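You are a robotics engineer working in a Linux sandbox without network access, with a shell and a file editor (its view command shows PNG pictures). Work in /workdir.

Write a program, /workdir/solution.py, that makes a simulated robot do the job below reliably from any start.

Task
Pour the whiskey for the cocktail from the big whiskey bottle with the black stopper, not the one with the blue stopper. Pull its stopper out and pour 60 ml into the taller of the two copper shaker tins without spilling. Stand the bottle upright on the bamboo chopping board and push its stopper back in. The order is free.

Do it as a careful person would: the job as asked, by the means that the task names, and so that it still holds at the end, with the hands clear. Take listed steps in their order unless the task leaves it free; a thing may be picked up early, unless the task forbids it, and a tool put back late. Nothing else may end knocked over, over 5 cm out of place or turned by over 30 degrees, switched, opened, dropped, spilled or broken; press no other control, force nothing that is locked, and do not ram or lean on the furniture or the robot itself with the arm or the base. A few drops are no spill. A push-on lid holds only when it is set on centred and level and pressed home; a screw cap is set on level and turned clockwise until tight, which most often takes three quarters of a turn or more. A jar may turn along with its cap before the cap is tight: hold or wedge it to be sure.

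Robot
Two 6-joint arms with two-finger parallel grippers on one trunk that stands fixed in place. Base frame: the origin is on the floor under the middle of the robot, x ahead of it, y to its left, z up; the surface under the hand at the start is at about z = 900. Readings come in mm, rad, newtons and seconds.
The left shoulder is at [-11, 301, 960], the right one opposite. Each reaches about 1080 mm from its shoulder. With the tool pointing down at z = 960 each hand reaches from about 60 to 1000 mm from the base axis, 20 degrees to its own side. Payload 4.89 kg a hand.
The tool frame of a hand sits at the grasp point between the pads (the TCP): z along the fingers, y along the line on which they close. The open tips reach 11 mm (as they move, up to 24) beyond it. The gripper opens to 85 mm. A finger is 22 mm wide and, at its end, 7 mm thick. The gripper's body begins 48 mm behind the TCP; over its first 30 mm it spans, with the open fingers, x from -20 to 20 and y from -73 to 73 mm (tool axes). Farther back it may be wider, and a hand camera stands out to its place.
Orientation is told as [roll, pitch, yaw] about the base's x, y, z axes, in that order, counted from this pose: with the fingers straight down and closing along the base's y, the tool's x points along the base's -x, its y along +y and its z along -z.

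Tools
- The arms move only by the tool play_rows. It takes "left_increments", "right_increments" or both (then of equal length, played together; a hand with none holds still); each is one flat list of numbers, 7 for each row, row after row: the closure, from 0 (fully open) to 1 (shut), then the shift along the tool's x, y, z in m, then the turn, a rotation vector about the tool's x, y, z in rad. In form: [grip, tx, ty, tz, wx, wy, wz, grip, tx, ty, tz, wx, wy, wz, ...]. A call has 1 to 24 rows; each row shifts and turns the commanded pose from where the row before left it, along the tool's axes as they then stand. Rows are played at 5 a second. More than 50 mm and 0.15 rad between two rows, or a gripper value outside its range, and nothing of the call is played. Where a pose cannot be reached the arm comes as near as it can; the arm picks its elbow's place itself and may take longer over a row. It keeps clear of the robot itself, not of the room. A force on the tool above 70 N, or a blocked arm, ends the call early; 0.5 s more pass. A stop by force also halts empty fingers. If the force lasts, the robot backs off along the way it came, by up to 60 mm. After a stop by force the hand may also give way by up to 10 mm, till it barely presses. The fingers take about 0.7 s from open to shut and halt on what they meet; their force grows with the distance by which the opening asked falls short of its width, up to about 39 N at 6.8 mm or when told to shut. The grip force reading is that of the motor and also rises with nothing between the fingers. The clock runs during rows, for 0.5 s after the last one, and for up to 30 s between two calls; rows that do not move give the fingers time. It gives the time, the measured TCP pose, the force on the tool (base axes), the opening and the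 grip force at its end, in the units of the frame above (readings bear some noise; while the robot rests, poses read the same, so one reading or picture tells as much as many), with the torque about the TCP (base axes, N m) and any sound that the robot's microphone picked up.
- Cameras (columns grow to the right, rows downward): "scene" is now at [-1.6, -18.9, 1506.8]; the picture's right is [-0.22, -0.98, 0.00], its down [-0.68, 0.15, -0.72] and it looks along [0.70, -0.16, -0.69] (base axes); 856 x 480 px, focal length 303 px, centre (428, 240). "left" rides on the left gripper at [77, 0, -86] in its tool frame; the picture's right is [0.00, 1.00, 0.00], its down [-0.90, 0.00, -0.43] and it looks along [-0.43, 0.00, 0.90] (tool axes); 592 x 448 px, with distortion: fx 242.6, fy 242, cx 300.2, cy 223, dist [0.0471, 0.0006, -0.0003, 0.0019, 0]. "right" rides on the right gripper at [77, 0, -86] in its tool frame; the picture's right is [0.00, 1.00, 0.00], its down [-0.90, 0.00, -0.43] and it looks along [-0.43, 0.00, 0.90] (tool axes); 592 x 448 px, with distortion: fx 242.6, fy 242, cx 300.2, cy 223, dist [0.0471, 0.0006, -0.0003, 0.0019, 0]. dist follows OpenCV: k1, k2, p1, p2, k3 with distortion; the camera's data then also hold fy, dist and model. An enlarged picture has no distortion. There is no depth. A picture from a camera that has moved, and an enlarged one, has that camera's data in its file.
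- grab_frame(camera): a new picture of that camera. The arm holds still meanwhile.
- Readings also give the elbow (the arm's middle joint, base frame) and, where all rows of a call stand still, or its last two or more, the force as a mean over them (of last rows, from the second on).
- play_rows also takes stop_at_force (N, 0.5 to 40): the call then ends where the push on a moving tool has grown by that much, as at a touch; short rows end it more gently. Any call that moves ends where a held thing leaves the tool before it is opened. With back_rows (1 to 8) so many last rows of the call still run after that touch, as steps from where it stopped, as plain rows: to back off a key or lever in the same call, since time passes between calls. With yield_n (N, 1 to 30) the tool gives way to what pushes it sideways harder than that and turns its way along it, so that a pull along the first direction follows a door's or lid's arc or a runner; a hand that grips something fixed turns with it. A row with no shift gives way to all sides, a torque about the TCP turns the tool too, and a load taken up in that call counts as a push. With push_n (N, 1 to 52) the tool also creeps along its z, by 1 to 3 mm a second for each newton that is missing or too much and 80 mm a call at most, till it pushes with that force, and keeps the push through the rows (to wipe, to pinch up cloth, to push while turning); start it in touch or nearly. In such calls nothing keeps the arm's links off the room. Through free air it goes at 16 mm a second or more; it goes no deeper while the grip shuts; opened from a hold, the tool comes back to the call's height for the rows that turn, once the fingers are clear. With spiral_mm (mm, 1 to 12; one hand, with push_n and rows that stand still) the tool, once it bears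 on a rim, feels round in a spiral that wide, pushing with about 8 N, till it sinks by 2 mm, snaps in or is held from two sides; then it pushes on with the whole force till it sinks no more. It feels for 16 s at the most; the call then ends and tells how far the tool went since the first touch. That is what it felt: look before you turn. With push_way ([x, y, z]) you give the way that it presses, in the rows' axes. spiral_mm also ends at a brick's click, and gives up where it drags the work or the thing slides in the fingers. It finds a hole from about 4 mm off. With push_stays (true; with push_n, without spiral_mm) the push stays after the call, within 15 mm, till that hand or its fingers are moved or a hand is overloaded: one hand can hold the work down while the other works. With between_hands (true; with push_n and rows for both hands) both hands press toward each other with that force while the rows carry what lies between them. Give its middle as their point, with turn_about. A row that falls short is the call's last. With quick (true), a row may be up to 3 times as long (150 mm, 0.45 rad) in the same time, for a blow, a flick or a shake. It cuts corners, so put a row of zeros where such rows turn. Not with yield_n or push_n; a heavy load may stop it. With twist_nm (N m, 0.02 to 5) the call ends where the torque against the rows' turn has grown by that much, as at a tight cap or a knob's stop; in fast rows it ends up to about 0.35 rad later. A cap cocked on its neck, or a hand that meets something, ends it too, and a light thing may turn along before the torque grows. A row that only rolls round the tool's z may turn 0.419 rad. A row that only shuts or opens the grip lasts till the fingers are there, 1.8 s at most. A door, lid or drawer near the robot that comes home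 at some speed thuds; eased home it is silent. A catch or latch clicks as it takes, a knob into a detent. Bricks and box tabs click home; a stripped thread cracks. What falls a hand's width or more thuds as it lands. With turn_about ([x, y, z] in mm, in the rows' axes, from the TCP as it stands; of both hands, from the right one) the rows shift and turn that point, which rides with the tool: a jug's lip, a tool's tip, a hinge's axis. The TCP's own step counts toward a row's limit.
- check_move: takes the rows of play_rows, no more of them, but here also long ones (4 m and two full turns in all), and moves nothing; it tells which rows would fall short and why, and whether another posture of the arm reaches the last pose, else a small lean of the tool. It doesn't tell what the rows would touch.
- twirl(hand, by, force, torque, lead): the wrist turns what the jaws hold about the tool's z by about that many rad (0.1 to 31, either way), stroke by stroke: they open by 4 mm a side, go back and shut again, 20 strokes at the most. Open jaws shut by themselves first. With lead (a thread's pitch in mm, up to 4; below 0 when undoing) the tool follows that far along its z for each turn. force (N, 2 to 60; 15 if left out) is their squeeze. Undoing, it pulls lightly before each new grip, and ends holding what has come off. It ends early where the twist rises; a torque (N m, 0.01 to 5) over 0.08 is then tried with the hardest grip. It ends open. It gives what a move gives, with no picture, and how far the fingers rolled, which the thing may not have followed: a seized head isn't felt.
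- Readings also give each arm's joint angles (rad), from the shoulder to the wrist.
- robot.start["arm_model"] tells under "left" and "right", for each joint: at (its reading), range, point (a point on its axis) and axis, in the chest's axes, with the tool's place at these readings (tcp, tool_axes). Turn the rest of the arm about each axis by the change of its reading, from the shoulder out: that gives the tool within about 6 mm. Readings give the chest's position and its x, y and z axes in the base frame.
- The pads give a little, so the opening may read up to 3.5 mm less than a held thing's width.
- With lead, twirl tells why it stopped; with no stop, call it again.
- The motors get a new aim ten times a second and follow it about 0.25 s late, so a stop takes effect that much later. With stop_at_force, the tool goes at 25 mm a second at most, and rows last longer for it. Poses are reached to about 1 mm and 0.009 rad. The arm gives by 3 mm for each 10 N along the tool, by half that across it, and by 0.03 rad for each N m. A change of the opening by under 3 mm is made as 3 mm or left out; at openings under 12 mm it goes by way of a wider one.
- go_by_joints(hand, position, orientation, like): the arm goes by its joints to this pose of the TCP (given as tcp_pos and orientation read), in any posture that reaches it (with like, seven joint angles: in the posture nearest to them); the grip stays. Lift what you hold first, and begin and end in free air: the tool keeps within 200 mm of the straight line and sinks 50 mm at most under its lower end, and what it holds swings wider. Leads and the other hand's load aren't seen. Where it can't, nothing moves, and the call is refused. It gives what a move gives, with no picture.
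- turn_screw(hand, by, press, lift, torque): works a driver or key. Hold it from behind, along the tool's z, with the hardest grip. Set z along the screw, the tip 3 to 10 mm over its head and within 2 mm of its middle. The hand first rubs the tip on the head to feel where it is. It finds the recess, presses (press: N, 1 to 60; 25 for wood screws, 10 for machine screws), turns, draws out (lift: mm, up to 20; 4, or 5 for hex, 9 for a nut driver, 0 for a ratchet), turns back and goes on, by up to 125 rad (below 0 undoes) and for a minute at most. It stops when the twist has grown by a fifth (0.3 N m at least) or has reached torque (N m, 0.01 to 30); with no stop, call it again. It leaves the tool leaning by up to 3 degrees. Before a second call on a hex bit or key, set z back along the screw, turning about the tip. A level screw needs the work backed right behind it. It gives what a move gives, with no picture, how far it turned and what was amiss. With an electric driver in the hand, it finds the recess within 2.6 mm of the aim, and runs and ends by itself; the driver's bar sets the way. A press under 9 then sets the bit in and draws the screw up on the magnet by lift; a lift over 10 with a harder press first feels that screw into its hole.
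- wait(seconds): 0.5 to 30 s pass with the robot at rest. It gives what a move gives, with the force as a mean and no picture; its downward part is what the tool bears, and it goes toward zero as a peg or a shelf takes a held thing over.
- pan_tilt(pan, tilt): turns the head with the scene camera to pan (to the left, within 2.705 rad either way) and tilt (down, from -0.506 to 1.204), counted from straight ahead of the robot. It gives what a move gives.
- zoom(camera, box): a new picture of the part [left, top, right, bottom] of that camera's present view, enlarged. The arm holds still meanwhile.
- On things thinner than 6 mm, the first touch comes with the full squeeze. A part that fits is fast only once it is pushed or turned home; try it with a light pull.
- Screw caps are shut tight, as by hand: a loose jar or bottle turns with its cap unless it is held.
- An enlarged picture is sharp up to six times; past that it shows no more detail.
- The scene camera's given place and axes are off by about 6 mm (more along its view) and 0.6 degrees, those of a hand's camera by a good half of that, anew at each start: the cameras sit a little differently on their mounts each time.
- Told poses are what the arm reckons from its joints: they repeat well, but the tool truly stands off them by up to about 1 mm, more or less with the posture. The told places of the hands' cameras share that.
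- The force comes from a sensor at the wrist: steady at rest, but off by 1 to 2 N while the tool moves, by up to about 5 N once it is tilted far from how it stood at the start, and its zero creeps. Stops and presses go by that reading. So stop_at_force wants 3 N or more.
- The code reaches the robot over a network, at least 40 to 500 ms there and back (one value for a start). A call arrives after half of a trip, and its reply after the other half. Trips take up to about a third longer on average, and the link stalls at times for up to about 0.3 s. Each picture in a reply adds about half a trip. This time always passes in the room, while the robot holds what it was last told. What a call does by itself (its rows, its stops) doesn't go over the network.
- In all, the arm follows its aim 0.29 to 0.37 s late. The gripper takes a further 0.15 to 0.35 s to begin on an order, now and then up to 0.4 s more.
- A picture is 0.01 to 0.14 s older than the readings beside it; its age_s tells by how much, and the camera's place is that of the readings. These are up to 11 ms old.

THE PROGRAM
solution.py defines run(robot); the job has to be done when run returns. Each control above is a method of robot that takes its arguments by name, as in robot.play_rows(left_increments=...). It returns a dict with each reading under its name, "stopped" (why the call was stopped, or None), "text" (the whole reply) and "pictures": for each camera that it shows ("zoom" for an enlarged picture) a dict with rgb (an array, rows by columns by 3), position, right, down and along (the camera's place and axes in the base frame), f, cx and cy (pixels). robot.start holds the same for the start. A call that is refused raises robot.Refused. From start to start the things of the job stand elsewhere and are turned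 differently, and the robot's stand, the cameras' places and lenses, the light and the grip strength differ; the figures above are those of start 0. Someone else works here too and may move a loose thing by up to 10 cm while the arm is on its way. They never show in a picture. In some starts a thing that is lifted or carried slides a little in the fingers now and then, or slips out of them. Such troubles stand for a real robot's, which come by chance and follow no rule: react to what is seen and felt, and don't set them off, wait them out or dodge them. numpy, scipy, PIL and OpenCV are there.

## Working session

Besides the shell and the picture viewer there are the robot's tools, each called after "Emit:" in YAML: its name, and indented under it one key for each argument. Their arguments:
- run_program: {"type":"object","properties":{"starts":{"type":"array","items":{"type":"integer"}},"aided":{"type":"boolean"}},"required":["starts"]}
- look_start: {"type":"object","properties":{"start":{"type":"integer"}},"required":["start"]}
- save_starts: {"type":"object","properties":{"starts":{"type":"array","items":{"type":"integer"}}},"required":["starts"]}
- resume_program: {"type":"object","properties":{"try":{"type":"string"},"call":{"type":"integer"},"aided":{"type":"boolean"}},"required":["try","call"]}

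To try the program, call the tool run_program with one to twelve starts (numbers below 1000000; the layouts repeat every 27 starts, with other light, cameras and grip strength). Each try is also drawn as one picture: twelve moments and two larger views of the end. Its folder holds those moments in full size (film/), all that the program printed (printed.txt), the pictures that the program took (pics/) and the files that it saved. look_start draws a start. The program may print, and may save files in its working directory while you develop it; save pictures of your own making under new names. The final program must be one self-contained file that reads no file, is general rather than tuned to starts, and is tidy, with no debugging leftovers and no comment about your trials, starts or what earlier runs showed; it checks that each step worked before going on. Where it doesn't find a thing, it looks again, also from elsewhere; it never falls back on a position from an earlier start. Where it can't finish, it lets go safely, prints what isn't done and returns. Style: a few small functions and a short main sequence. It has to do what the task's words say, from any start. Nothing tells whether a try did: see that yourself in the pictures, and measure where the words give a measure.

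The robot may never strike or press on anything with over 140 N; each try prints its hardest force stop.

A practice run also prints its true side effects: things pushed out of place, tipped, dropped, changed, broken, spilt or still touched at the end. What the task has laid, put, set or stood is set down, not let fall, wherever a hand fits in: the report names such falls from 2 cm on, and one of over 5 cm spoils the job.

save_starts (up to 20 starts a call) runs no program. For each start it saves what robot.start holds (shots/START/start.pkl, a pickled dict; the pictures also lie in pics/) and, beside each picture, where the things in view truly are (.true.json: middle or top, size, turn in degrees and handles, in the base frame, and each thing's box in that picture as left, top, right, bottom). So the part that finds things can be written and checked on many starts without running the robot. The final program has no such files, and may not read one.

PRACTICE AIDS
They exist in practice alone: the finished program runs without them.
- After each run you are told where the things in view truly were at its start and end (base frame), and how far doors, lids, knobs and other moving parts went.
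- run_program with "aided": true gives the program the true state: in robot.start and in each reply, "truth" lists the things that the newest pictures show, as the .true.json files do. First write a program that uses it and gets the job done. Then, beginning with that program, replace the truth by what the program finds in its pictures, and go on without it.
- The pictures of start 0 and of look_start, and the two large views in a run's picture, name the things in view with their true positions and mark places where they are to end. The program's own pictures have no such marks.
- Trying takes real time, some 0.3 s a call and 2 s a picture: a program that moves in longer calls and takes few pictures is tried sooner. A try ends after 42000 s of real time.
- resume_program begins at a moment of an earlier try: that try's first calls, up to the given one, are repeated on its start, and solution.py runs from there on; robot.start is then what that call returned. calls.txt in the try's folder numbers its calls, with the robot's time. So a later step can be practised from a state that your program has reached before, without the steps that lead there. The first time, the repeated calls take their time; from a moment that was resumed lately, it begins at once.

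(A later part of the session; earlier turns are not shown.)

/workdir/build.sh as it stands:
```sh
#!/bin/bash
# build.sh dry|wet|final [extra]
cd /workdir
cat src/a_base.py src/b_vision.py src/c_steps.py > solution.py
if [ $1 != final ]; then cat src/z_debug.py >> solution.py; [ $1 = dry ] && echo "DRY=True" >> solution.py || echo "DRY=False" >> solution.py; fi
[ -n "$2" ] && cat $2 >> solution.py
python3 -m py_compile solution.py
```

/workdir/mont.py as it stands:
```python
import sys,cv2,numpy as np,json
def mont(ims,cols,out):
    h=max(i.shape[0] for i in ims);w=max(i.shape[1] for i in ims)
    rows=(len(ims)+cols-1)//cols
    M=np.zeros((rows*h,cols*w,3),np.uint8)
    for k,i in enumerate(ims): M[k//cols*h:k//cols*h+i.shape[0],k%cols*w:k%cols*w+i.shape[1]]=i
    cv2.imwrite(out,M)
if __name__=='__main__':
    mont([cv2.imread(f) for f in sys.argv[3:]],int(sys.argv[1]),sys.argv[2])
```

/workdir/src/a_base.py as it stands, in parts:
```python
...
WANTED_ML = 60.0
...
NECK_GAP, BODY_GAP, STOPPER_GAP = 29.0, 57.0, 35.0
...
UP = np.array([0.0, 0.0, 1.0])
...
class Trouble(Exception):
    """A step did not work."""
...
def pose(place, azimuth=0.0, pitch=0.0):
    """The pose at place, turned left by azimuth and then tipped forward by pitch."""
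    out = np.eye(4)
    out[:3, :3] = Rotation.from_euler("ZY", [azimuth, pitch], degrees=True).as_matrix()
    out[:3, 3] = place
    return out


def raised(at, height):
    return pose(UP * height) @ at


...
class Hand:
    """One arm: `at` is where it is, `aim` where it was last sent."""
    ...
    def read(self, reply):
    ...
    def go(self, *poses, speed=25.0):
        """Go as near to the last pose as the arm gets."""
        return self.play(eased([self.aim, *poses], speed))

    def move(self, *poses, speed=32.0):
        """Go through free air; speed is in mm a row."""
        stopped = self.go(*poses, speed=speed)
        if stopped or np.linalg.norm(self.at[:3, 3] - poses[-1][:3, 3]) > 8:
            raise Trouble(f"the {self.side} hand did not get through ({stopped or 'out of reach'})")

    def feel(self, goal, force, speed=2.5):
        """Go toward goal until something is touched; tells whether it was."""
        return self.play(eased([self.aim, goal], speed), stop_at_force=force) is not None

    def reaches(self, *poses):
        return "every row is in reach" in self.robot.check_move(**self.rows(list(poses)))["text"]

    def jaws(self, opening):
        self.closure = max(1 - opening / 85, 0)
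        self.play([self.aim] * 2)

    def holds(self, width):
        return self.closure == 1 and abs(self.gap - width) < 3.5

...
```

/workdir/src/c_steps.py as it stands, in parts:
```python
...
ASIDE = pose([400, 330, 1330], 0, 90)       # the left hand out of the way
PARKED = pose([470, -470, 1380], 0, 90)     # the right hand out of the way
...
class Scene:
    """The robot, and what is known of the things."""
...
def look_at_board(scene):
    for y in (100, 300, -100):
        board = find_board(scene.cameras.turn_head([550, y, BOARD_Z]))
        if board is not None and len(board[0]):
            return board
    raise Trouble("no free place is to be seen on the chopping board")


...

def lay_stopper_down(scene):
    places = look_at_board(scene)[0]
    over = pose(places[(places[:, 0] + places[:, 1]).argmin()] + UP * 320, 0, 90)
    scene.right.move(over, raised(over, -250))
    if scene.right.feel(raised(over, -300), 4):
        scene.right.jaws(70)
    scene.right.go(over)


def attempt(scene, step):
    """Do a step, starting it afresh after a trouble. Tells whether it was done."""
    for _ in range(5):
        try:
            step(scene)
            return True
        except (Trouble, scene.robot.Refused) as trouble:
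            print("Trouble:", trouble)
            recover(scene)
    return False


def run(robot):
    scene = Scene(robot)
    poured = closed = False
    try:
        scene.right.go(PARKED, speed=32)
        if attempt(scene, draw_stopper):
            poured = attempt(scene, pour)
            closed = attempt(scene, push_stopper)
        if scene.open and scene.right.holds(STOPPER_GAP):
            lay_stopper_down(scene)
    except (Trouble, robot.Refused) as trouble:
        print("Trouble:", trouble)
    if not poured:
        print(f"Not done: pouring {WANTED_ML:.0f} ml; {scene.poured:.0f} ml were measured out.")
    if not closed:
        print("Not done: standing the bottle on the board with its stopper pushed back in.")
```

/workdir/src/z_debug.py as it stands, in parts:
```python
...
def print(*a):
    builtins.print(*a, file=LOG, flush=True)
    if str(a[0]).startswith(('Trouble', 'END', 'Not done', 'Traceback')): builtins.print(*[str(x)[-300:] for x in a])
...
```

Emit:
run_program:
  starts: [73,74,75,76,78,79,80,81,82,83]
  aided: true

```text
start 73: the program ran to its end; ended at 257 s after 140 calls; force stops 0; side effects: none; picture: runs/027_start73/film.png
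truly, at the start (base frame, mm): rye whiskey bottle middle [650.0, -139.0, 1029.0], turned 129.0 degrees; large copper shaker tin middle [437.0, -232.0, 988.0], turned 127.0 degrees; chopping board top [528.0, 143.0, 918.0], turned 88.0 degrees; cork stopper middle [650.0, -139.0, 1158.0], turned 129.0 degrees; bitters cap middle [570.0, -145.0, 1062.0], turned 112.0 degrees; half-lifted orange peel middle [568.0, 163.0, 968.0], turned 90.0 degrees; part-peeled orange middle [541.0, 187.0, 955.0], turned 90.0 degrees; bamboo chopping board middle [528.0, 143.0, 909.0], turned 88.0 degrees; torn orange end middle [482.0, -67.0, 917.0], turned 90.0 degrees; orange peel middle [601.0, 152.0, 923.0]; cork stopper middle [754.0, -208.0, 1158.0], turned 142.0 degrees; bitters bottle middle [570.0, -145.0, 984.0], turned 112.0 degrees
truly, at the end (base frame, mm): rye whiskey bottle middle [486.0, 42.0, 1047.0], turned 120.0 degrees; large copper shaker tin middle [437.0, -232.0, 988.0], turned 127.0 degrees; cork stopper middle [486.0, 42.0, 1176.0], turned 119.0 degrees; part-peeled orange middle [541.0, 188.0, 955.0], turned 90.0 degrees; half-lifted orange peel middle [568.0, 163.0, 968.0], turned 90.0 degrees; bamboo chopping board middle [528.0, 143.0, 909.0], turned 88.0 degrees; orange peel middle [601.0, 152.0, 923.0]; torn orange end middle [482.0, -67.0, 917.0], turned 90.0 degrees; bitters cap middle [570.0, -145.0, 1062.0], turned 112.0 degrees; bitters bottle middle [570.0, -145.0, 984.0], turned 112.0 degrees; tall copper jigger middle [550.0, -515.0, 961.0], turned 90.0 degrees; black muddler middle [540.0, -625.0, 1004.0], turned 90.0 degrees; small copper shaker tin middle [425.0, -565.0, 964.0], turned 90.0 degrees; cork stopper middle [754.0, -208.0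, 1158.0], turned 142.0 degrees
truly, parts that move: syrup pump slides from 0 (shut) to 13 (open) mm: -0 at the start, -0 to -0 on the way, -0 at the end
END poured 58.6 heard snap ([486.0, 42.0, 1176.0], 0)

start 74: the program ran to its end; ended at 253 s after 140 calls; force stops 0; side effects: none; picture: runs/027_start74/film.png
truly, at the start (base frame, mm): rye whiskey bottle middle [650.0, -89.0, 1029.0], turned 129.0 degrees; large copper shaker tin middle [450.0, -154.0, 988.0], turned -141.0 degrees; chopping board top [528.0, 192.0, 918.0], turned 88.0 degrees; cork stopper middle [650.0, -89.0, 1158.0], turned 129.0 degrees; bitters cap middle [570.0, -96.0, 1062.0], turned 112.0 degrees; cork stopper middle [754.0, -159.0, 1158.0], turned 142.0 degrees; bitters bottle middle [570.0, -96.0, 984.0], turned 112.0 degrees; gilt glass mug middle [586.0, -294.0, 946.0], turned 18.0 degrees; gilt rocks glass middle [435.0, -400.0, 946.0], turned 110.0 degrees; half-lifted orange peel middle [568.0, 213.0, 968.0], turned 90.0 degrees; part-peeled orange middle [541.0, 237.0, 955.0], turned 90.0 degrees; tall copper jigger middle [550.0, -465.0, 961.0], turned 90.0 degrees; torn orange end middle [482.0, -17.0, 917.0], turned 90.0 degrees; small copper shaker tin middle [425.0, -515.0, 964.0], turned 90.0 degrees; bamboo chopping board middle [528.0, 192.0, 909.0], turned 88.0 degrees
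truly, at the end (base frame, mm): rye whiskey bottle middle [481.0, 93.0, 1047.0], turned 120.0 degrees; large copper shaker tin middle [450.0, -154.0, 988.0], turned -141.0 degrees; cork stopper middle [481.0, 93.0, 1176.0], turned 120.0 degrees; part-peeled orange middle [541.0, 237.0, 955.0], turned 90.0 degrees; half-lifted orange peel middle [568.0, 213.0, 968.0], turned 90.0 degrees; bamboo chopping board middle [528.0, 192.0, 909.0], turned 88.0 degrees; orange peel middle [601.0, 201.0, 923.0]; torn orange end middle [482.0, -17.0, 917.0], turned 90.0 degrees; bitters cap middle [570.0, -96.0, 1062.0], turned 112.0 degrees; bitters bottle middle [570.0, -96.0, 984.0], turned 112.0 degrees; black muddler middle [540.0, -575.0, 1004.0], turned 90.0 degrees; small copper shaker tin middle [425.0, -515.0, 964.0], turned 90.0 degrees; tall copper jigger middle [550.0, -465.0, 961.0], turned 90.0 degrees
END poured 59.0 heard snap ([481.0, 93.0, 1176.0], 0)

start 75: the program ran to its end; ended at 284 s after 148 calls; force stops 0; side effects: none; picture: runs/027_start75/film.png
truly, at the start (base frame, mm): rye whiskey bottle middle [690.0, -98.0, 1029.0], turned 0.0 degrees; large copper shaker tin middle [459.0, -160.0, 988.0], turned 112.0 degrees; chopping board top [528.0, 142.0, 918.0], turned 88.0 degrees; bitters cap middle [570.0, -146.0, 1062.0], turned 112.0 degrees; cork stopper middle [690.0, -98.0, 1158.0], turned 0.0 degrees; cork stopper middle [754.0, -209.0, 1158.0], turned 142.0 degrees; bitters bottle middle [570.0, -146.0, 984.0], turned 112.0 degrees; half-lifted orange peel middle [568.0, 163.0, 968.0], turned 90.0 degrees; part-peeled orange middle [541.0, 187.0, 955.0], turned 90.0 degrees; gilt glass mug middle [586.0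, -344.0, 946.0], turned 18.0 degrees; bamboo chopping board middle [528.0, 142.0, 909.0], turned 88.0 degrees; torn orange end middle [482.0, -67.0, 917.0], turned 90.0 degrees; gilt rocks glass middle [435.0, -450.0, 946.0], turned 110.0 degrees; orange peel middle [601.0, 151.0, 923.0]
truly, at the end (base frame, mm): rye whiskey bottle middle [503.0, 47.0, 1047.0], turned -55.0 degrees; large copper shaker tin middle [459.0, -160.0, 988.0], turned 112.0 degrees; cork stopper middle [503.0, 47.0, 1176.0], turned -54.0 degrees; part-peeled orange middle [541.0, 187.0, 955.0], turned 90.0 degrees; half-lifted orange peel middle [568.0, 163.0, 968.0], turned 90.0 degrees; bamboo chopping board middle [528.0, 142.0, 909.0], turned 88.0 degrees; orange peel middle [601.0, 151.0, 923.0]; torn orange end middle [482.0, -67.0, 917.0], turned 90.0 degrees; bitters cap middle [570.0, -146.0, 1062.0], turned 112.0 degrees; bitters bottle middle [570.0, -146.0, 984.0], turned 112.0 degrees; tall copper jigger middle [550.0, -515.0, 961.0], turned 90.0 degrees; black muddler middle [540.0, -625.0, 1004.0], turned 90.0 degrees; small copper shaker tin middle [425.0, -565.0, 964.0], turned 90.0 degrees; cork stopper middle [754.0, -209.0, 1158.0], turned 142.0 degrees
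truly, parts that move: syrup pump slides from 0 (shut) to 13 (open) mm: -0 at the start, -0 to -0 on the way, -0 at the end
END poured 60.1 heard snap ([503.0, 47.0, 1176.0], 0)

start 76: the program ran to its end; ended at 284 s after 141 calls; force stops 0; side effects: none; picture: runs/027_start76/film.png
truly, at the start (base frame, mm): rye whiskey bottle middle [778.0, 31.0, 1029.0], turned -36.0 degrees; large copper shaker tin middle [458.0, -198.0, 988.0], turned 88.0 degrees; chopping board top [528.0, 192.0, 918.0], turned 88.0 degrees; bitters cap middle [570.0, -96.0, 1062.0], turned 112.0 degrees; bitters bottle middle [570.0, -96.0, 984.0], turned 112.0 degrees; cork stopper middle [754.0, -159.0, 1158.0], turned 142.0 degrees; half-lifted orange peel middle [568.0, 213.0, 968.0], turned 90.0 degrees; part-peeled orange middle [541.0, 237.0, 955.0], turned 90.0 degrees; torn orange end middle [482.0, -17.0, 917.0], turned 90.0 degrees
truly, at the end (base frame, mm): rye whiskey bottle middle [484.0, 112.0, 1047.0], turned -60.0 degrees; large copper shaker tin middle [458.0, -198.0, 988.0], turned 88.0 degrees; cork stopper middle [484.0, 112.0, 1176.0], turned -51.0 degrees; part-peeled orange middle [541.0, 237.0, 955.0], turned 90.0 degrees; half-lifted orange peel middle [568.0, 213.0, 968.0], turned 90.0 degrees; bamboo chopping board middle [528.0, 192.0, 909.0], turned 88.0 degrees; orange peel middle [601.0, 201.0, 923.0]; torn orange end middle [482.0, -17.0, 917.0], turned 90.0 degrees; bitters cap middle [570.0, -96.0, 1062.0], turned 112.0 degrees; bitters bottle middle [570.0, -96.0, 984.0], turned 112.0 degrees; black muddler middle [540.0, -575.0, 1004.0], turned 90.0 degrees; small copper shaker tin middle [425.0, -515.0,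 964.0], turned 90.0 degrees; tall copper jigger middle [550.0, -465.0, 961.0], turned 90.0 degrees
END poured 62.6 heard snap ([484.0, 112.0, 1176.0], 0)

start 78: the program ran to its end; ended at 321 s after 187 calls; force stops 0; side effects: none; picture: runs/027_start78/film.png
truly, at the start (base frame, mm): rye whiskey bottle middle [821.0, 12.0, 1029.0], turned 77.0 degrees; large copper shaker tin middle [456.0, -153.0, 988.0], turned 88.0 degrees; chopping board top [578.0, 192.0, 918.0], turned 88.0 degrees; bitters cap middle [620.0, -96.0, 1062.0], turned 112.0 degrees; part-peeled orange middle [591.0, 237.0, 955.0], turned 90.0 degrees; bitters bottle middle [620.0, -96.0, 984.0], turned 112.0 degrees; half-lifted orange peel middle [618.0, 213.0, 968.0], turned 90.0 degrees; torn orange end middle [532.0, -17.0, 917.0], turned 90.0 degrees; bamboo chopping board middle [578.0, 192.0, 909.0], turned 88.0 degrees
truly, at the end (base frame, mm): rye whiskey bottle middle [490.0, 105.0, 1047.0], turned 115.0 degrees; large copper shaker tin middle [456.0, -153.0, 988.0], turned 88.0 degrees; chopping board top [578.0, 192.0, 918.0], turned 88.0 degrees; cork stopper middle [490.0, 105.0, 1176.0], turned 124.0 degrees; part-peeled orange middle [591.0, 237.0, 955.0], turned 90.0 degrees; half-lifted orange peel middle [618.0, 213.0, 968.0], turned 90.0 degrees; bamboo chopping board middle [578.0, 192.0, 909.0], turned 88.0 degrees; orange peel middle [651.0, 201.0, 923.0]; torn orange end middle [532.0, -17.0, 917.0], turned 90.0 degrees; bitters cap middle [620.0, -96.0, 1062.0], turned 112.0 degrees; bitters bottle middle [620.0, -96.0, 984.0], turned 112.0 degrees; small copper shaker tin middle [475.0, -515.0, 964.0], turned 90.0 degrees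; black muddler middle [590.0, -575.0, 1004.0], turned 90.0 degrees; tall copper jigger middle [600.0, -465.0, 961.0], turned 90.0 degrees
END poured 58.8 heard snap ([490.0, 105.0, 1176.0], 0)

start 79: the program ran to its end; ended at 278 s after 161 calls; force stops 0; side effects: none; picture: runs/027_start79/film.png
truly, at the start (base frame, mm): rye whiskey bottle middle [781.0, -44.0, 1029.0], turned 23.0 degrees; large copper shaker tin middle [439.0, -159.0, 988.0], turned 1.0 degrees; chopping board top [528.0, 142.0, 918.0], turned 88.0 degrees; bitters cap middle [570.0, -146.0, 1062.0], turned 112.0 degrees; bitters bottle middle [570.0, -146.0, 984.0], turned 112.0 degrees; half-lifted orange peel middle [568.0, 163.0, 968.0], turned 90.0 degrees; part-peeled orange middle [541.0, 187.0, 955.0], turned 90.0 degrees; torn orange end middle [482.0, -67.0, 917.0], turned 90.0 degrees; cork stopper middle [754.0, -209.0, 1158.0], turned 142.0 degrees; bamboo chopping board middle [528.0, 142.0, 909.0], turned 88.0 degrees
truly, at the end (base frame, mm): rye whiskey bottle middle [499.0, 41.0, 1047.0], turned -30.0 degrees; large copper shaker tin middle [439.0, -159.0, 988.0], turned 1.0 degrees; cork stopper middle [499.0, 41.0, 1176.0], turned -31.0 degrees; part-peeled orange middle [541.0, 187.0, 955.0], turned 90.0 degrees; half-lifted orange peel middle [568.0, 163.0, 968.0], turned 90.0 degrees; bamboo chopping board middle [528.0, 142.0, 909.0], turned 88.0 degrees; torn orange end middle [482.0, -67.0, 917.0], turned 90.0 degrees; orange peel middle [601.0, 151.0, 923.0]; bitters cap middle [570.0, -146.0, 1062.0], turned 112.0 degrees; bitters bottle middle [570.0, -146.0, 984.0], turned 112.0 degrees; tall copper jigger middle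 [550.0, -515.0, 961.0], turned 90.0 degrees; black muddler middle [540.0, -625.0, 1004.0], turned 90.0 degrees; small copper shaker tin middle [425.0, -565.0, 964.0], turned 90.0 degrees; cork stopper middle [754.0, -209.0, 1158.0], turned 142.0 degrees
truly, parts that move: syrup pump slides from 0 (shut) to 13 (open) mm: -0 at the start, -0 to -0 on the way, -0 at the end
END poured 58.4 heard snap ([499.0, 41.0, 1176.0], 0)

start 80: the program ran to its end; ended at 284 s after 157 calls; force stops 0; side effects: none; picture: runs/027_start80/film.png
truly, at the start (base frame, mm): rye whiskey bottle middle [846.0, -81.0, 1029.0], turned 160.0 degrees; large copper shaker tin middle [500.0, -239.0, 988.0], turned 157.0 degrees; chopping board top [578.0, 93.0, 918.0], turned 88.0 degrees; bitters cap middle [620.0, -195.0, 1062.0], turned 112.0 degrees; part-peeled orange middle [591.0, 138.0, 955.0], turned 90.0 degrees; half-lifted orange peel middle [618.0, 113.0, 968.0], turned 90.0 degrees; torn orange end middle [532.0, -117.0, 917.0], turned 90.0 degrees; bitters bottle middle [620.0, -195.0, 984.0], turned 112.0 degrees; bamboo chopping board middle [578.0, 93.0, 909.0], turned 88.0 degrees
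truly, at the end (base frame, mm): rye whiskey bottle middle [495.0, 9.0, 1047.0], turned 120.0 degrees; large copper shaker tin middle [500.0, -239.0, 988.0], turned 157.0 degrees; chopping board top [578.0, 93.0, 918.0], turned 88.0 degrees; cork stopper middle [495.0, 9.0, 1176.0], turned 119.0 degrees; part-peeled orange middle [591.0, 138.0, 955.0], turned 90.0 degrees; half-lifted orange peel middle [618.0, 113.0, 968.0], turned 90.0 degrees; bamboo chopping board middle [578.0, 93.0, 909.0], turned 88.0 degrees; orange peel middle [651.0, 102.0, 923.0]; torn orange end middle [532.0, -117.0, 917.0], turned 90.0 degrees; bitters cap middle [620.0, -195.0, 1062.0], turned 112.0 degrees; bitters bottle middle [620.0, -195.0, 984.0], turned 112.0 degrees; small copper shaker tin middle [475.0, -615.0, 964.0], turned 90.0 degrees; tall copper jigger middle [600.0, -565.0, 961.0], turned 90.0 degrees
truly, parts that move: syrup pump slides from 0 (shut) to 13 (open) mm: -0 at the start, -0 to -0 on the way, -0 at the end
END poured 61.4 heard snap ([495.0, 9.0, 1176.0], 0)

start 81: the program ran to its end; ended at 308 s after 151 calls; force stops 0; side effects: none; picture: runs/027_start81/film.png
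truly, at the start (base frame, mm): rye whiskey bottle middle [650.0, -189.0, 1029.0], turned 129.0 degrees; large copper shaker tin middle [451.0, -299.0, 988.0], turned 178.0 degrees; chopping board top [528.0, 92.0, 918.0], turned 88.0 degrees; bitters cap middle [570.0, -196.0, 1062.0], turned 112.0 degrees; cork stopper middle [650.0, -189.0, 1158.0], turned 129.0 degrees; half-lifted orange peel middle [568.0, 113.0, 968.0], turned 90.0 degrees; part-peeled orange middle [541.0, 137.0, 955.0], turned 90.0 degrees; bamboo chopping board middle [528.0, 92.0, 909.0], turned 88.0 degrees; torn orange end middle [482.0, -117.0, 917.0], turned 90.0 degrees; bitters bottle middle [570.0, -196.0, 984.0], turned 112.0 degrees; orange peel middle [601.0, 101.0, 923.0]
truly, at the end (base frame, mm): rye whiskey bottle middle [491.0, -7.0, 1047.0], turned 120.0 degrees; large copper shaker tin middle [451.0, -299.0, 988.0], turned 178.0 degrees; cork stopper middle [491.0, -7.0, 1176.0], turned 118.0 degrees; part-peeled orange middle [541.0, 137.0, 955.0], turned 90.0 degrees; half-lifted orange peel middle [568.0, 113.0, 968.0], turned 90.0 degrees; bamboo chopping board middle [528.0, 92.0, 909.0], turned 88.0 degrees; orange peel middle [601.0, 102.0, 923.0]; torn orange end middle [482.0, -117.0, 917.0], turned 90.0 degrees; bitters cap middle [570.0, -196.0, 1062.0], turned 112.0 degrees; bitters bottle middle [570.0, -196.0, 984.0], turned 112.0 degrees; cork stopper middle [754.0, -259.0, 1158.0], turned 142.0 degrees; tall copper jigger middle [550.0, -565.0, 961.0], turned 90.0 degrees; small copper shaker tin middle [425.0, -615.0, 964.0], turned 90.0 degrees; black muddler middle [540.0, -675.0, 1004.0], turned 90.0 degrees
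truly, parts that move: syrup pump slides from 0 (shut) to 13 (open) mm: -0 at the start, -0 to -0 on the way, -0 at the end
END poured 60.2 heard snap ([491.0, -7.0, 1176.0], 0)

start 82: the program ran to its end; ended at 257 s after 139 calls; force stops 0; side effects: none; picture: runs/027_start82/film.png
truly, at the start (base frame, mm): rye whiskey bottle middle [650.0, -139.0, 1029.0], turned 129.0 degrees; large copper shaker tin middle [449.0, -244.0, 988.0], turned -171.0 degrees; chopping board top [528.0, 142.0, 918.0], turned 88.0 degrees; bitters cap middle [570.0, -146.0, 1062.0], turned 112.0 degrees; cork stopper middle [650.0, -139.0, 1158.0], turned 129.0 degrees; cork stopper middle [754.0, -209.0, 1158.0], turned 142.0 degrees; bitters bottle middle [570.0, -146.0, 984.0], turned 112.0 degrees; half-lifted orange peel middle [568.0, 163.0, 968.0], turned 90.0 degrees; part-peeled orange middle [541.0, 187.0, 955.0], turned 90.0 degrees; torn orange end middle [482.0, -67.0, 917.0], turned 90.0 degrees; gilt glass mug middle [586.0, -344.0, 946.0], turned 18.0 degrees; gilt rocks glass middle [435.0, -450.0, 946.0], turned 110.0 degrees; bamboo chopping board middle [528.0, 142.0, 909.0], turned 88.0 degrees; orange peel middle [601.0, 151.0, 923.0]; tall copper jigger middle [550.0, -515.0, 961.0], turned 90.0 degrees; small copper shaker tin middle [425.0, -565.0, 964.0], turned 90.0 degrees
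truly, at the end (base frame, mm): rye whiskey bottle middle [486.0, 39.0, 1047.0], turned 120.0 degrees; large copper shaker tin middle [449.0, -244.0, 988.0], turned -171.0 degrees; cork stopper middle [486.0, 39.0, 1176.0], turned 119.0 degrees; part-peeled orange middle [541.0, 187.0, 955.0], turned 90.0 degrees; half-lifted orange peel middle [568.0, 163.0, 968.0], turned 90.0 degrees; bamboo chopping board middle [528.0, 142.0, 909.0], turned 88.0 degrees; orange peel middle [601.0, 151.0, 923.0]; torn orange end middle [482.0, -67.0, 917.0], turned 90.0 degrees; bitters cap middle [570.0, -146.0, 1062.0], turned 112.0 degrees; bitters bottle middle [570.0, -146.0, 984.0], turned 112.0 degrees; tall copper jigger middle [550.0, -515.0, 961.0], turned 90.0 degrees; black muddler middle [540.0, -625.0, 1004.0], turned 90.0 degrees; small copper shaker tin middle [425.0, -565.0, 964.0], turned 90.0 degrees; cork stopper middle [754.0, -209.0, 1158.0], turned 142.0 degrees
truly, parts that move: syrup pump slides from 0 (shut) to 13 (open) mm: -0 at the start, -0 to -0 on the way, -0 at the end
END poured 58.5 heard snap ([486.0, 39.0, 1176.0], 0)

start 83: the program ran to its end; ended at 282 s after 165 calls; force stops 0; side effects: none; picture: runs/027_start83/film.png
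truly, at the start (base frame, mm): rye whiskey bottle middle [820.0, -132.0, 1029.0], turned -134.0 degrees; large copper shaker tin middle [465.0, -229.0, 988.0], turned -172.0 degrees; chopping board top [578.0, 92.0, 918.0], turned 88.0 degrees; bitters cap middle [620.0, -196.0, 1062.0], turned 112.0 degrees; bitters bottle middle [620.0, -196.0, 984.0], turned 112.0 degrees; part-peeled orange middle [591.0, 137.0, 955.0], turned 90.0 degrees; half-lifted orange peel middle [618.0, 113.0, 968.0], turned 90.0 degrees; torn orange end middle [532.0, -117.0, 917.0], turned 90.0 degrees; bamboo chopping board middle [578.0, 92.0, 909.0], turned 88.0 degrees; cork stopper middle [804.0, -259.0, 1158.0], turned 142.0 degrees; gilt rocks glass middle [485.0, -500.0, 946.0], turned 110.0 degrees; gilt glass mug middle [636.0, -394.0, 946.0], turned 18.0 degrees
truly, at the end (base frame, mm): rye whiskey bottle middle [478.0, 31.0, 1047.0], turned -95.0 degrees; large copper shaker tin middle [465.0, -229.0, 988.0], turned -172.0 degrees; chopping board top [578.0, 92.0, 918.0], turned 88.0 degrees; cork stopper middle [478.0, 31.0, 1176.0], turned -86.0 degrees; part-peeled orange middle [591.0, 137.0, 955.0], turned 90.0 degrees; half-lifted orange peel middle [618.0, 113.0, 968.0], turned 90.0 degrees; bamboo chopping board middle [578.0, 92.0, 909.0], turned 88.0 degrees; orange peel middle [651.0, 101.0, 923.0]; torn orange end middle [532.0, -117.0, 917.0], turned 90.0 degrees; bitters cap middle [620.0, -196.0, 1062.0], turned 112.0 degrees; bitters bottle middle [620.0, -196.0, 984.0], turned 112.0 degrees; small copper shaker tin middle [475.0, -615.0, 964.0], turned 90.0 degrees; tall copper jigger middle [600.0, -565.0, 961.0], turned 90.0 degrees
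truly, parts that move: syrup pump slides from 0 (shut) to 13 (open) mm: -0 at the start, -0 to -0 on the way, -0 at the end
END poured 57.9 heard snap ([478.0, 31.0, 1176.0], 0)
```

```bash
cd /workdir && python3 tinml.py 'runs/027_*'; for d in runs/027_*; do echo $d; grep -h "read_ullage\|Trouble" $d/log.txt | cut -c1-70 | tr '\n' '|' | sed 's/read_ullage #[0-9-]* t=[0-9.]*//g; s/hold[^|]*//g; s/ullage//g'; echo; done; python3 mont.py 5 /tmp/m.png $(for d in runs/027_*; do ls $d/pics/*zoom.png | tail -1; done)
```

```text
runs/027_start73 tin 59.6 R 45.43 r 18.39 res 0.06 0.02 ['58.6']
runs/027_start74 tin 58.1 R 45.64 r 18.40 res 0.05 0.03 ['59.0']
runs/027_start75 tin 62.3 R 45.74 r 18.58 res 0.05 0.01 ['60.1']
runs/027_start76 tin 65.6 R 44.33 r 18.35 res 0.05 0.01 ['62.6']
runs/027_start78 tin 61.6 R 44.67 r 18.29 res 0.05 0.02 ['58.8']
runs/027_start79 tin 60.4 R 45.70 r 18.48 res 0.06 0.02 ['58.4']
runs/027_start80 tin 63.6 R 45.17 r 18.51 res 0.05 0.01 ['61.4']
runs/027_start81 tin 59.9 R 45.43 r 18.39 res 0.06 0.02 ['60.2']
runs/027_start82 tin 58.8 R 45.72 r 18.44 res 0.09 0.02 ['58.5']
runs/027_start83 tin 62.4 R 45.36 r 18.51 res 0.04 0.01 ['57.9']
runs/027_start73
 ('', 117.76, 'ml', 0.0, '| ('', 125.27, 'ml', 35.3, '| ('', 130.22, 'ml', 58.6, '|
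runs/027_start74
 ('', 100.77, 'ml', 0.0, '| ('', 107.88, 'ml', 33.4, '| ('', 113.33, 'ml', 59.0, '|
runs/027_start75
 ('', 107.85, 'ml', 0.0, '| ('', 115.2, 'ml', 34.5, '| ('', 120.63, 'ml', 60.1, '|
runs/027_start76
 ('', 95.23, 'ml', 0.0, '| ('', 102.45, 'ml', 34.0, '| ('', 108.55, 'ml', 62.6, '|
runs/027_start78
 ('', 102.95, 'ml', 0.0, '| ('', 108.25, 'ml', 24.9, '| ('', 114.55, 'ml', 54.5, '| ('', 115.02, 'ml', 56.7, '| ('', 115.46, 'ml', 58.8, '|
runs/027_start79
 ('', 98.96, 'ml', 0.0, '| ('', 104.76, 'ml', 27.3, '| ('', 109.76, 'ml', 50.8, '| ('', 111.38, 'ml', 58.4, '|
runs/027_start80
 ('', 115.0, 'ml', 0.0, '| ('', 122.13, 'ml', 33.5, '| ('', 126.75, 'ml', 55.2, '| ('', 128.07, 'ml', 61.4, '|
runs/027_start81
 ('', 99.09, 'ml', 0.0, '| ('', 106.43, 'ml', 34.5, '| ('', 111.18, 'ml', 56.8, '| ('', 111.9, 'ml', 60.2, '|
runs/027_start82
 ('', 102.86, 'ml', 0.0, '| ('', 111.36, 'ml', 40.0, '| ('', 115.3, 'ml', 58.5, '|
runs/027_start83
 ('', 114.45, 'ml', 0.0, '| ('', 120.79, 'ml', 29.8, '| ('', 124.92, 'ml', 49.2, '| ('', 126.78, 'ml', 57.9, '|
```

View /tmp/m.png

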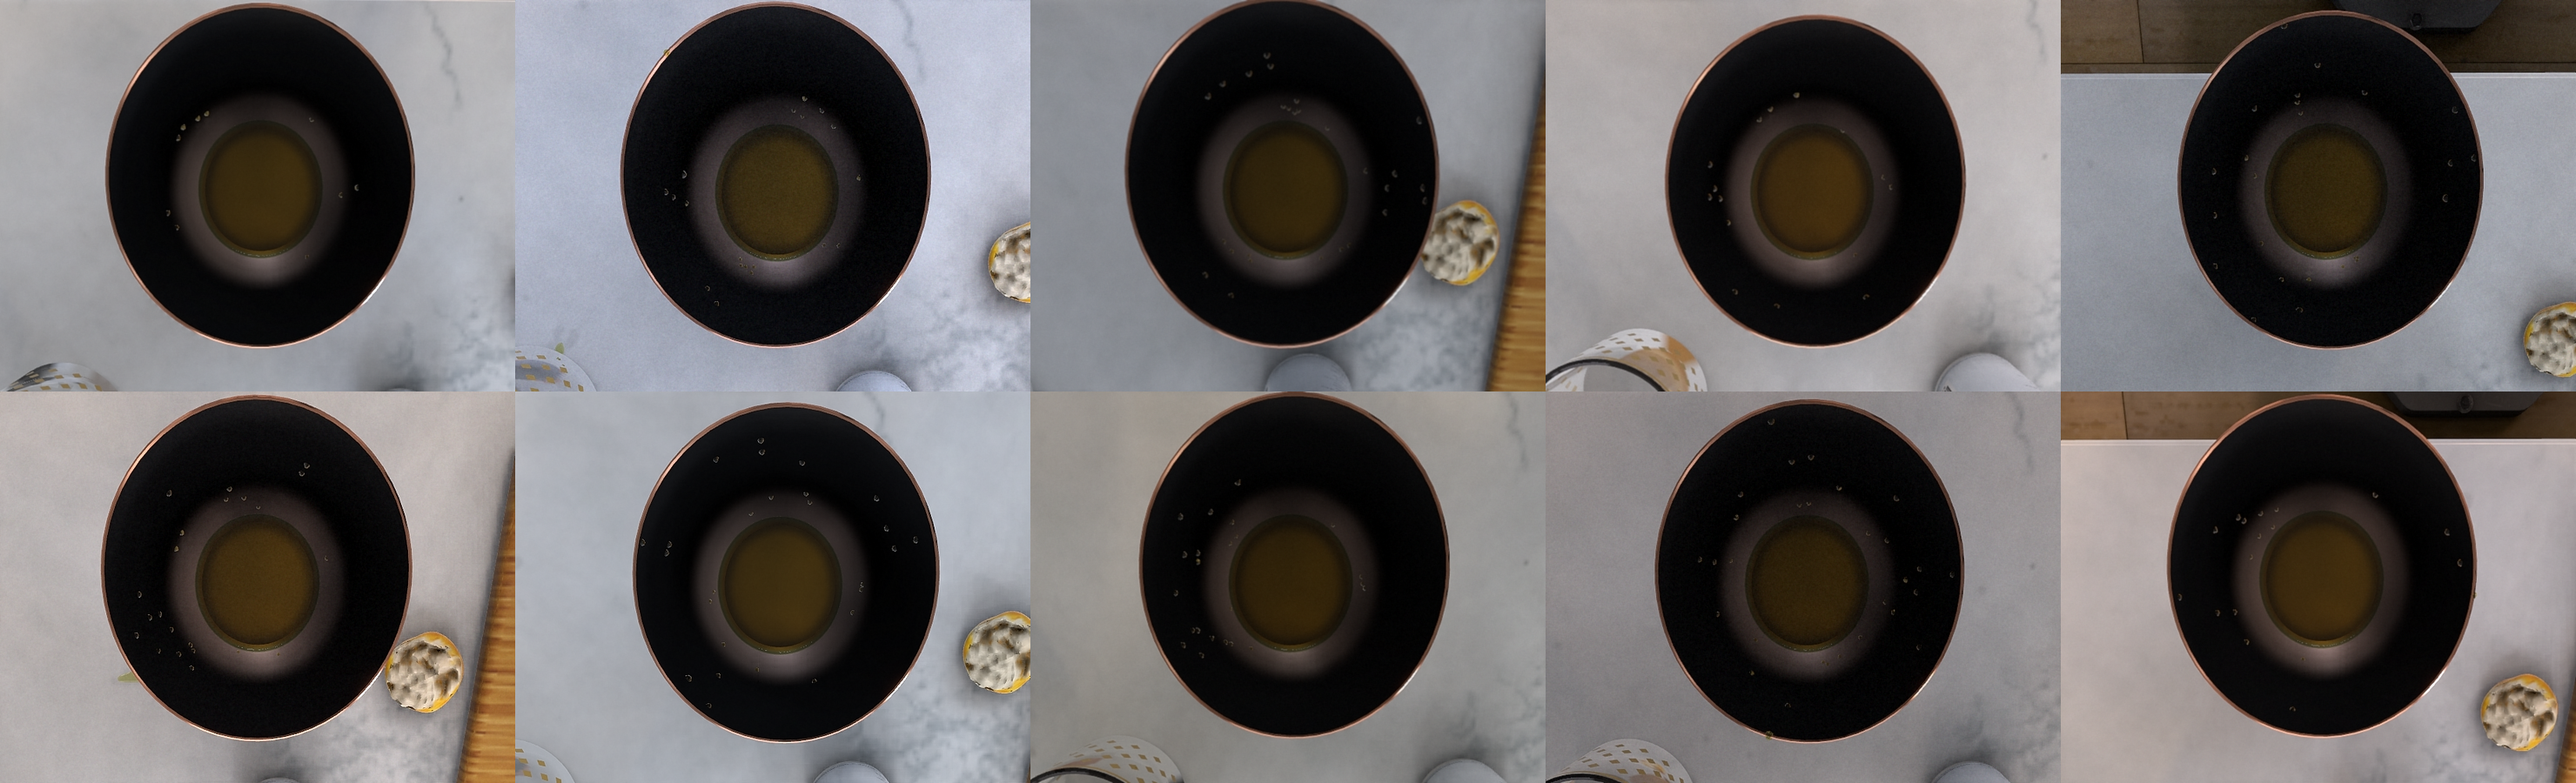

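```bash
cd /workdir && python3 - <<'E'
p='src/c_steps.py'; s=open(p).read()
old=s[s.index("def lay_stopper_down(scene):"):]
new='''def lay_stopper_down(scene):
    """Put a stopper that has not gone back down on the board, well away from the bottle."""
    left, right = scene.left, scene.right
    left.move(raised(left.aim, 200), pose([-100, 200, 0]) @ ASIDE)
    places = look_at_board(scene)[0]
    over = pose(places[np.linalg.norm(places - scene.foot, axis=1).argmax()] + UP * 370, 0, 90)
    right.move(over, raised(over, -300))
    if not right.feel(raised(over, -350), 4):
        raise Trouble("the board was not felt under the stopper")
    right.jaws(70)
    right.go(over)


def attempt(scene, step):
    """Do a step, recovering and starting it afresh after a trouble. Tells whether it was done."""
    for _ in range(5):
        try:
            step(scene)
            return True
        except (Trouble, scene.robot.Refused) as trouble:
            print("Trouble:", trouble)
            if step is not recover and not attempt(scene, recover):
                break
    return False


def run(robot):
    scene = Scene(robot)
    scene.right.go(PARKED, speed=32)
    opened = attempt(scene, draw_stopper)
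    poured = opened and attempt(scene, pour)
    closed = opened and attempt(scene, push_stopper)
    if scene.open and scene.right.holds(STOPPER_GAP):
        attempt(scene, lay_stopper_down)
    print(f"Measured out: {scene.poured:.0f} ml.")
    if not poured:
        print(f"Not done: pouring {WANTED_ML:.0f} ml into the tall tin.")
    if not closed:
        print("Not done: standing the bottle on the board with its stopper pushed back in.")
'''
s=s.replace(old,new); open(p,'w').write(s)
E
cat > /tmp/extra.py <<'E'

def seat_stopper(scene):
    raise Trouble("forced")
def pour(scene):
    pass
E
./build.sh dry /tmp/extra.py
```

```text
(no output)
```

Emit:
run_program:
  starts: [84,80]
  aided: true

```text
start 84: the program ran to its end; ended at 249 s after 132 calls; force stops 0; side effects: whiskey rye/cap is still touched; picture: runs/028_start84/film.png
truly, at the start (base frame, mm): rye whiskey bottle middle [650.0, -139.0, 1029.0], turned 129.0 degrees; large copper shaker tin middle [389.0, -133.0, 988.0], turned 74.0 degrees; chopping board top [528.0, 142.0, 918.0], turned 88.0 degrees; bitters cap middle [570.0, -146.0, 1062.0], turned 112.0 degrees; cork stopper middle [650.0, -139.0, 1158.0], turned 129.0 degrees; part-peeled orange middle [541.0, 187.0, 955.0], turned 90.0 degrees; half-lifted orange peel middle [568.0, 163.0, 968.0], turned 90.0 degrees; bitters bottle middle [570.0, -146.0, 984.0], turned 112.0 degrees; cork stopper middle [754.0, -209.0, 1158.0], turned 142.0 degrees; gilt rocks glass middle [435.0, -450.0, 946.0], turned 110.0 degrees; gilt glass mug middle [586.0, -344.0, 946.0], turned 18.0 degrees; bamboo chopping board middle [528.0, 142.0, 909.0], turned 88.0 degrees; torn orange end middle [482.0, -67.0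, 917.0], turned 90.0 degrees; orange peel middle [601.0, 151.0, 923.0]; tall copper jigger middle [550.0, -515.0, 961.0], turned 90.0 degrees; small copper shaker tin middle [425.0, -565.0, 964.0], turned 90.0 degrees
truly, at the end (base frame, mm): rye whiskey bottle middle [487.0, 52.0, 1047.0], turned 120.0 degrees; large copper shaker tin middle [389.0, -133.0, 988.0], turned 74.0 degrees; chopping board top [528.0, 142.0, 918.0], turned 88.0 degrees; cork stopper middle [471.0, -469.0, 1358.0], turned 179.0 degrees; tall copper jigger middle [550.0, -515.0, 961.0], turned 90.0 degrees; black muddler middle [540.0, -625.0, 1004.0], turned 90.0 degrees; small copper shaker tin middle [425.0, -565.0, 964.0], turned 90.0 degrees; cork stopper middle [754.0, -209.0, 1158.0], turned 142.0 degrees; gilt rocks glass middle [435.0, -450.0, 946.0], turned 110.0 degrees
truly, parts that move: syrup pump slides from 0 (shut) to 13 (open) mm: -0 at the start, -0 to -0 on the way, -0 at the end
Trouble: forced
Trouble: forced
Trouble: forced
Trouble: forced
Trouble: forced
Trouble: row 1 steps farther than a row can; nothing moved
Trouble: the left hand did not get through (out of reach)
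Trouble: the left hand did not get through (out of reach)
Trouble: the left hand did not get through (out of reach)
Trouble: the left hand did not get through (out of reach)
Not done: standing the bottle on the board with its stopper pushed back in.
END poured 0.0 heard  ([471.0, -470.0, 1358.0], 0)

start 80: the program ran to its end; ended at 237 s after 133 calls; force stops 0; side effects: whiskey rye/cap is still touched; picture: runs/028_start80/film.png
truly, at the start (base frame, mm): rye whiskey bottle middle [846.0, -81.0, 1029.0], turned 160.0 degrees; large copper shaker tin middle [500.0, -239.0, 988.0], turned 157.0 degrees; chopping board top [578.0, 93.0, 918.0], turned 88.0 degrees; bitters cap middle [620.0, -195.0, 1062.0], turned 112.0 degrees; part-peeled orange middle [591.0, 138.0, 955.0], turned 90.0 degrees; half-lifted orange peel middle [618.0, 113.0, 968.0], turned 90.0 degrees; torn orange end middle [532.0, -117.0, 917.0], turned 90.0 degrees; bitters bottle middle [620.0, -195.0, 984.0], turned 112.0 degrees; bamboo chopping board middle [578.0, 93.0, 909.0], turned 88.0 degrees
truly, at the end (base frame, mm): rye whiskey bottle middle [500.0, 2.0, 1047.0], turned 120.0 degrees; large copper shaker tin middle [500.0, -239.0, 988.0], turned 157.0 degrees; chopping board top [578.0, 93.0, 918.0], turned 88.0 degrees; cork stopper middle [474.0, -471.0, 1361.0], turned 180.0 degrees; small copper shaker tin middle [475.0, -615.0, 964.0], turned 90.0 degrees; bitters cap middle [620.0, -195.0, 1062.0], turned 112.0 degrees; tall copper jigger middle [600.0, -565.0, 961.0], turned 90.0 degrees
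truly, parts that move: syrup pump slides from 0 (shut) to 13 (open) mm: -0 at the start, -0 to -0 on the way, -0 at the end
Trouble: forced
Trouble: forced
Trouble: forced
Trouble: forced
Trouble: forced
Trouble: row 1 steps farther than a row can; nothing moved
Trouble: the left hand did not get through (out of reach)
Trouble: the left hand did not get through (out of reach)
Trouble: the left hand did not get through (out of reach)
Trouble: the left hand did not get through (out of reach)
Not done: standing the bottle on the board with its stopper pushed back in.
END poured 0.0 heard  ([474.0, -471.0, 1361.0], 0)
```

```bash
cd /workdir && tail -22 runs/028_start84/log.txt | cut -c1-220; tail -22 runs/028_start84/calls.txt | head -12; ls runs/028_start84/film
```

```text
locate_bottle #95-98 t=185.4 ('err', array([-0.1, -1.3]))
   #100 t=192.6 play_rows {'stop_at_force': 5} left [476.8, 69.8, 1020.6] F [-1.5, 1.2, 0.6] gap 85.2 {}
   shut left 56.8 [-1.9  1.   1.7]
Trouble: forced
   shut left 56.8 [-2.9  0.8  1.6]
   #111 t=217.4 play_rows {} right [438.7, 152.4, 1300.8] F [-0.4, 0.1, -0.7] gap 34.8 {'right hand out of reach, approached as far as the arm can': 'row 22 (row 22: joint 3 at its end (1 is at the shoulder); short by 31
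Trouble: row 1 steps farther than a row can; nothing moved
   #116 t=230.3 play_rows {} left [299.3, 527.7, 1526.1] F [0.2, 0.0, 0.0] gap 85.2 {'left hand out of reach, approached as far as the arm can': 'row 5 (row 5: joint 3 at its end (1 is at the shoulder); short by 12.0 mm 
Trouble: the left hand did not get through (out of reach)
   #119 t=234.1 play_rows {} left [299.2, 527.7, 1525.6] F [0.1, -0.2, 0.2] gap 85.2 {'left hand out of reach, approached as far as the arm can': 'row 1 (row 1: joint 3 at its end (1 is at the shoulder); short by 7.0 mm 
   #120 t=235.2 play_rows {} left [299.1, 527.7, 1526.6] F [-0.2, 0.2, 0.5] gap 85.2 {'left hand out of reach, approached as far as the arm can': 'row 1 (row 1: joint 3 at its end (1 is at the shoulder); short by 10.0 mm
Trouble: the left hand did not get through (out of reach)
   #123 t=239.0 play_rows {} left [298.2, 527.6, 1526.4] F [0.0, -0.2, 1.0] gap 85.2 {'left hand out of reach, approached as far as the arm can': 'row 1 (row 1: joint 3 at its end (1 is at the shoulder); short by 7.0 mm 
   #124 t=240.1 play_rows {} left [298.1, 527.5, 1526.4] F [-0.2, -0.3, 1.0] gap 85.2 {'left hand out of reach, approached as far as the arm can': 'row 1 (row 1: joint 3 at its end (1 is at the shoulder); short by 10.0 m
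Trouble: the left hand did not get through (out of reach)
   #127 t=243.9 play_rows {} left [298.0, 527.5, 1527.1] F [0.2, -0.4, 0.2] gap 85.2 {'left hand out of reach, approached as far as the arm can': 'row 1 (row 1: joint 3 at its end (1 is at the shoulder); short by 7.0 mm 
   #128 t=245.0 play_rows {} left [298.0, 527.6, 1526.9] F [0.1, -0.4, 0.6] gap 85.2 {'left hand out of reach, approached as far as the arm can': 'row 1 (row 1: joint 3 at its end (1 is at the shoulder); short by 10.0 mm
Trouble: the left hand did not get through (out of reach)
   #131 t=248.8 play_rows {} left [297.8, 527.3, 1527.8] F [0.0, -0.1, 0.3] gap 85.2 {'left hand out of reach, approached as far as the arm can': 'row 1 (row 1: joint 3 at its end (1 is at the shoulder); short by 7.0 mm 
Measured out: 0 ml.
Not done: standing the bottle on the board with its stopper pushed back in.
END poured 0.0 heard  ([471.0, -470.0, 1358.0], 0)
110 211.9 s grab_frame
111 217.4 s play_rows
112 223.3 s play_rows
113 225.0 s play_rows
114 226.2 s play_rows
115 228.3 s play_rows
116 230.3 s play_rows
117 231.8 s play_rows
118 233.0 s play_rows
119 234.1 s play_rows
120 235.2 s play_rows
121 236.7 s play_rows
00_0s.png
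01_17s.png
02_35s.png
03_49s.png
04_66s.png
05_86s.png
06_114s.png
07_134s.png
08_158s.png
09_186s.png
10_223s.png
11_249s.png
```

View /workdir/runs/028_start84/film.png

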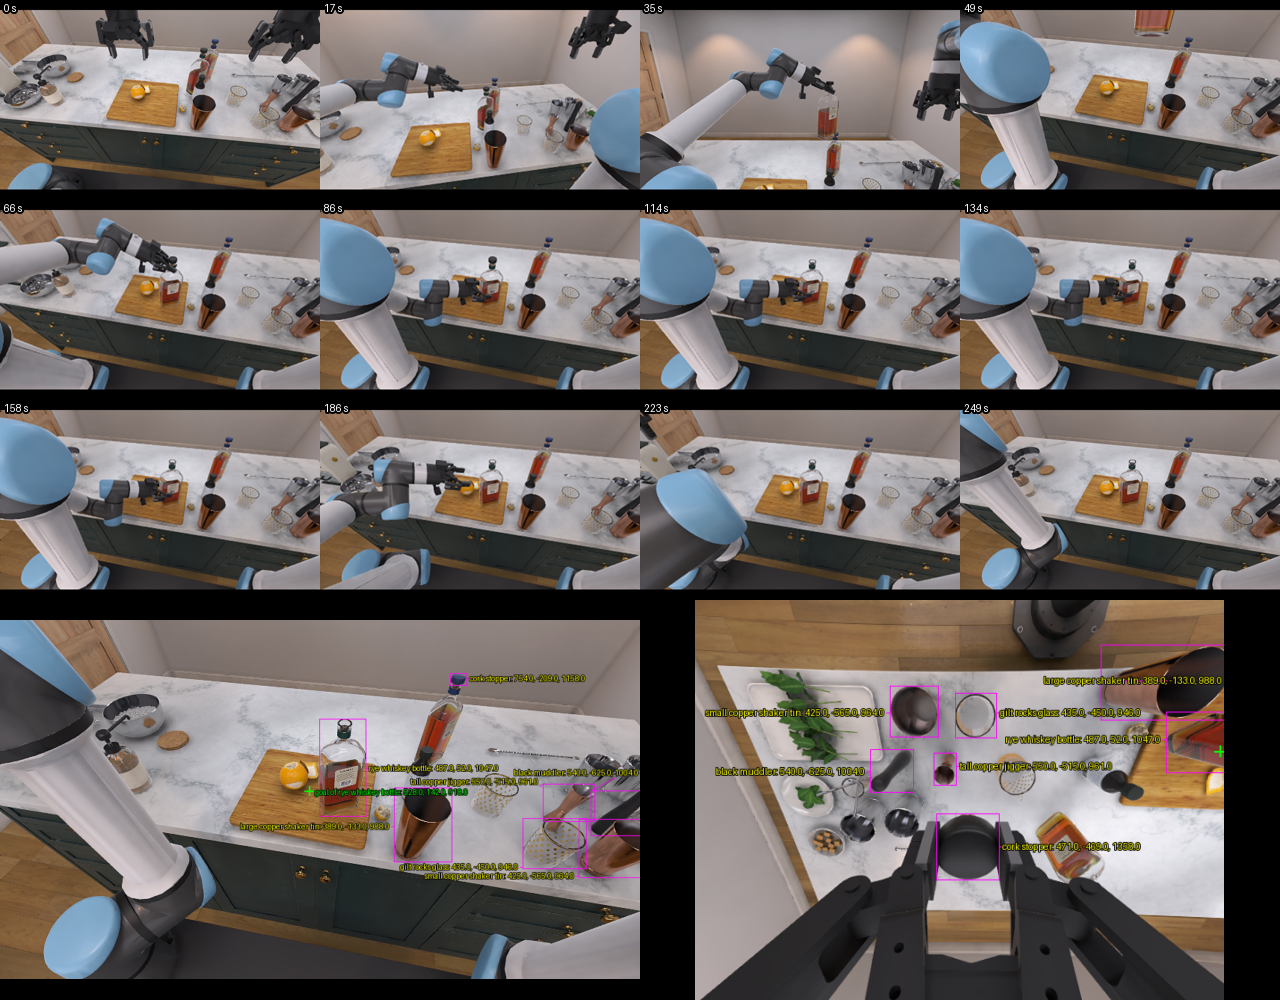

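```bash
cd /workdir && grep -l "right hand out of reach" runs/0[12]*/log.txt; grep -h "^choose_place" runs/02[1-7]*/log.txt | sed 's/.*array(\[//; s/\]).*//' | sort | uniq -c | sort -k3 -n | awk '{printf "%s ", $0; print ""}' | tail -25
cat > /tmp/extra.py <<'E'

def run(robot):
    R = Hand(robot, 'right'); R.go(PARKED, speed=32)
    for z in (1195, 1240, 1260, 1280):
        for x in (470, 490, 530, 570):
            out = []
            for az in (-90, -60, -30):
                lo, hi = -100, 400
                while hi - lo > 6:
                    m = (lo + hi) / 2
                    if R.reaches(pose([x, m, z], az, 90)): lo = m
                    else: hi = m
                out.append(round(lo))
            builtins.print(z, x, out)
E
./build.sh dry /tmp/extra.py
```

```text
runs/028_start80/log.txt
runs/028_start84/log.txt
      4 488.,  -3., 918. 
      1 479.,   6., 918. 
      4 488.,   6., 918. 
      4 497.,   6., 918. 
      1 479.,  24., 918. 
      8 488.,  42., 918. 
      1 506.,  51., 918. 
      1 533.,  51., 918. 
      7 488.,  51., 918. 
      2 497.,  60., 918. 
      3 488.,  60., 918. 
      1 479.,  96., 918. 
      1 488.,  96., 918. 
      1 434., 105., 918. 
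      1 461., 105., 918. 
      1 497., 105., 918. 
      2 488., 105., 918. 
```

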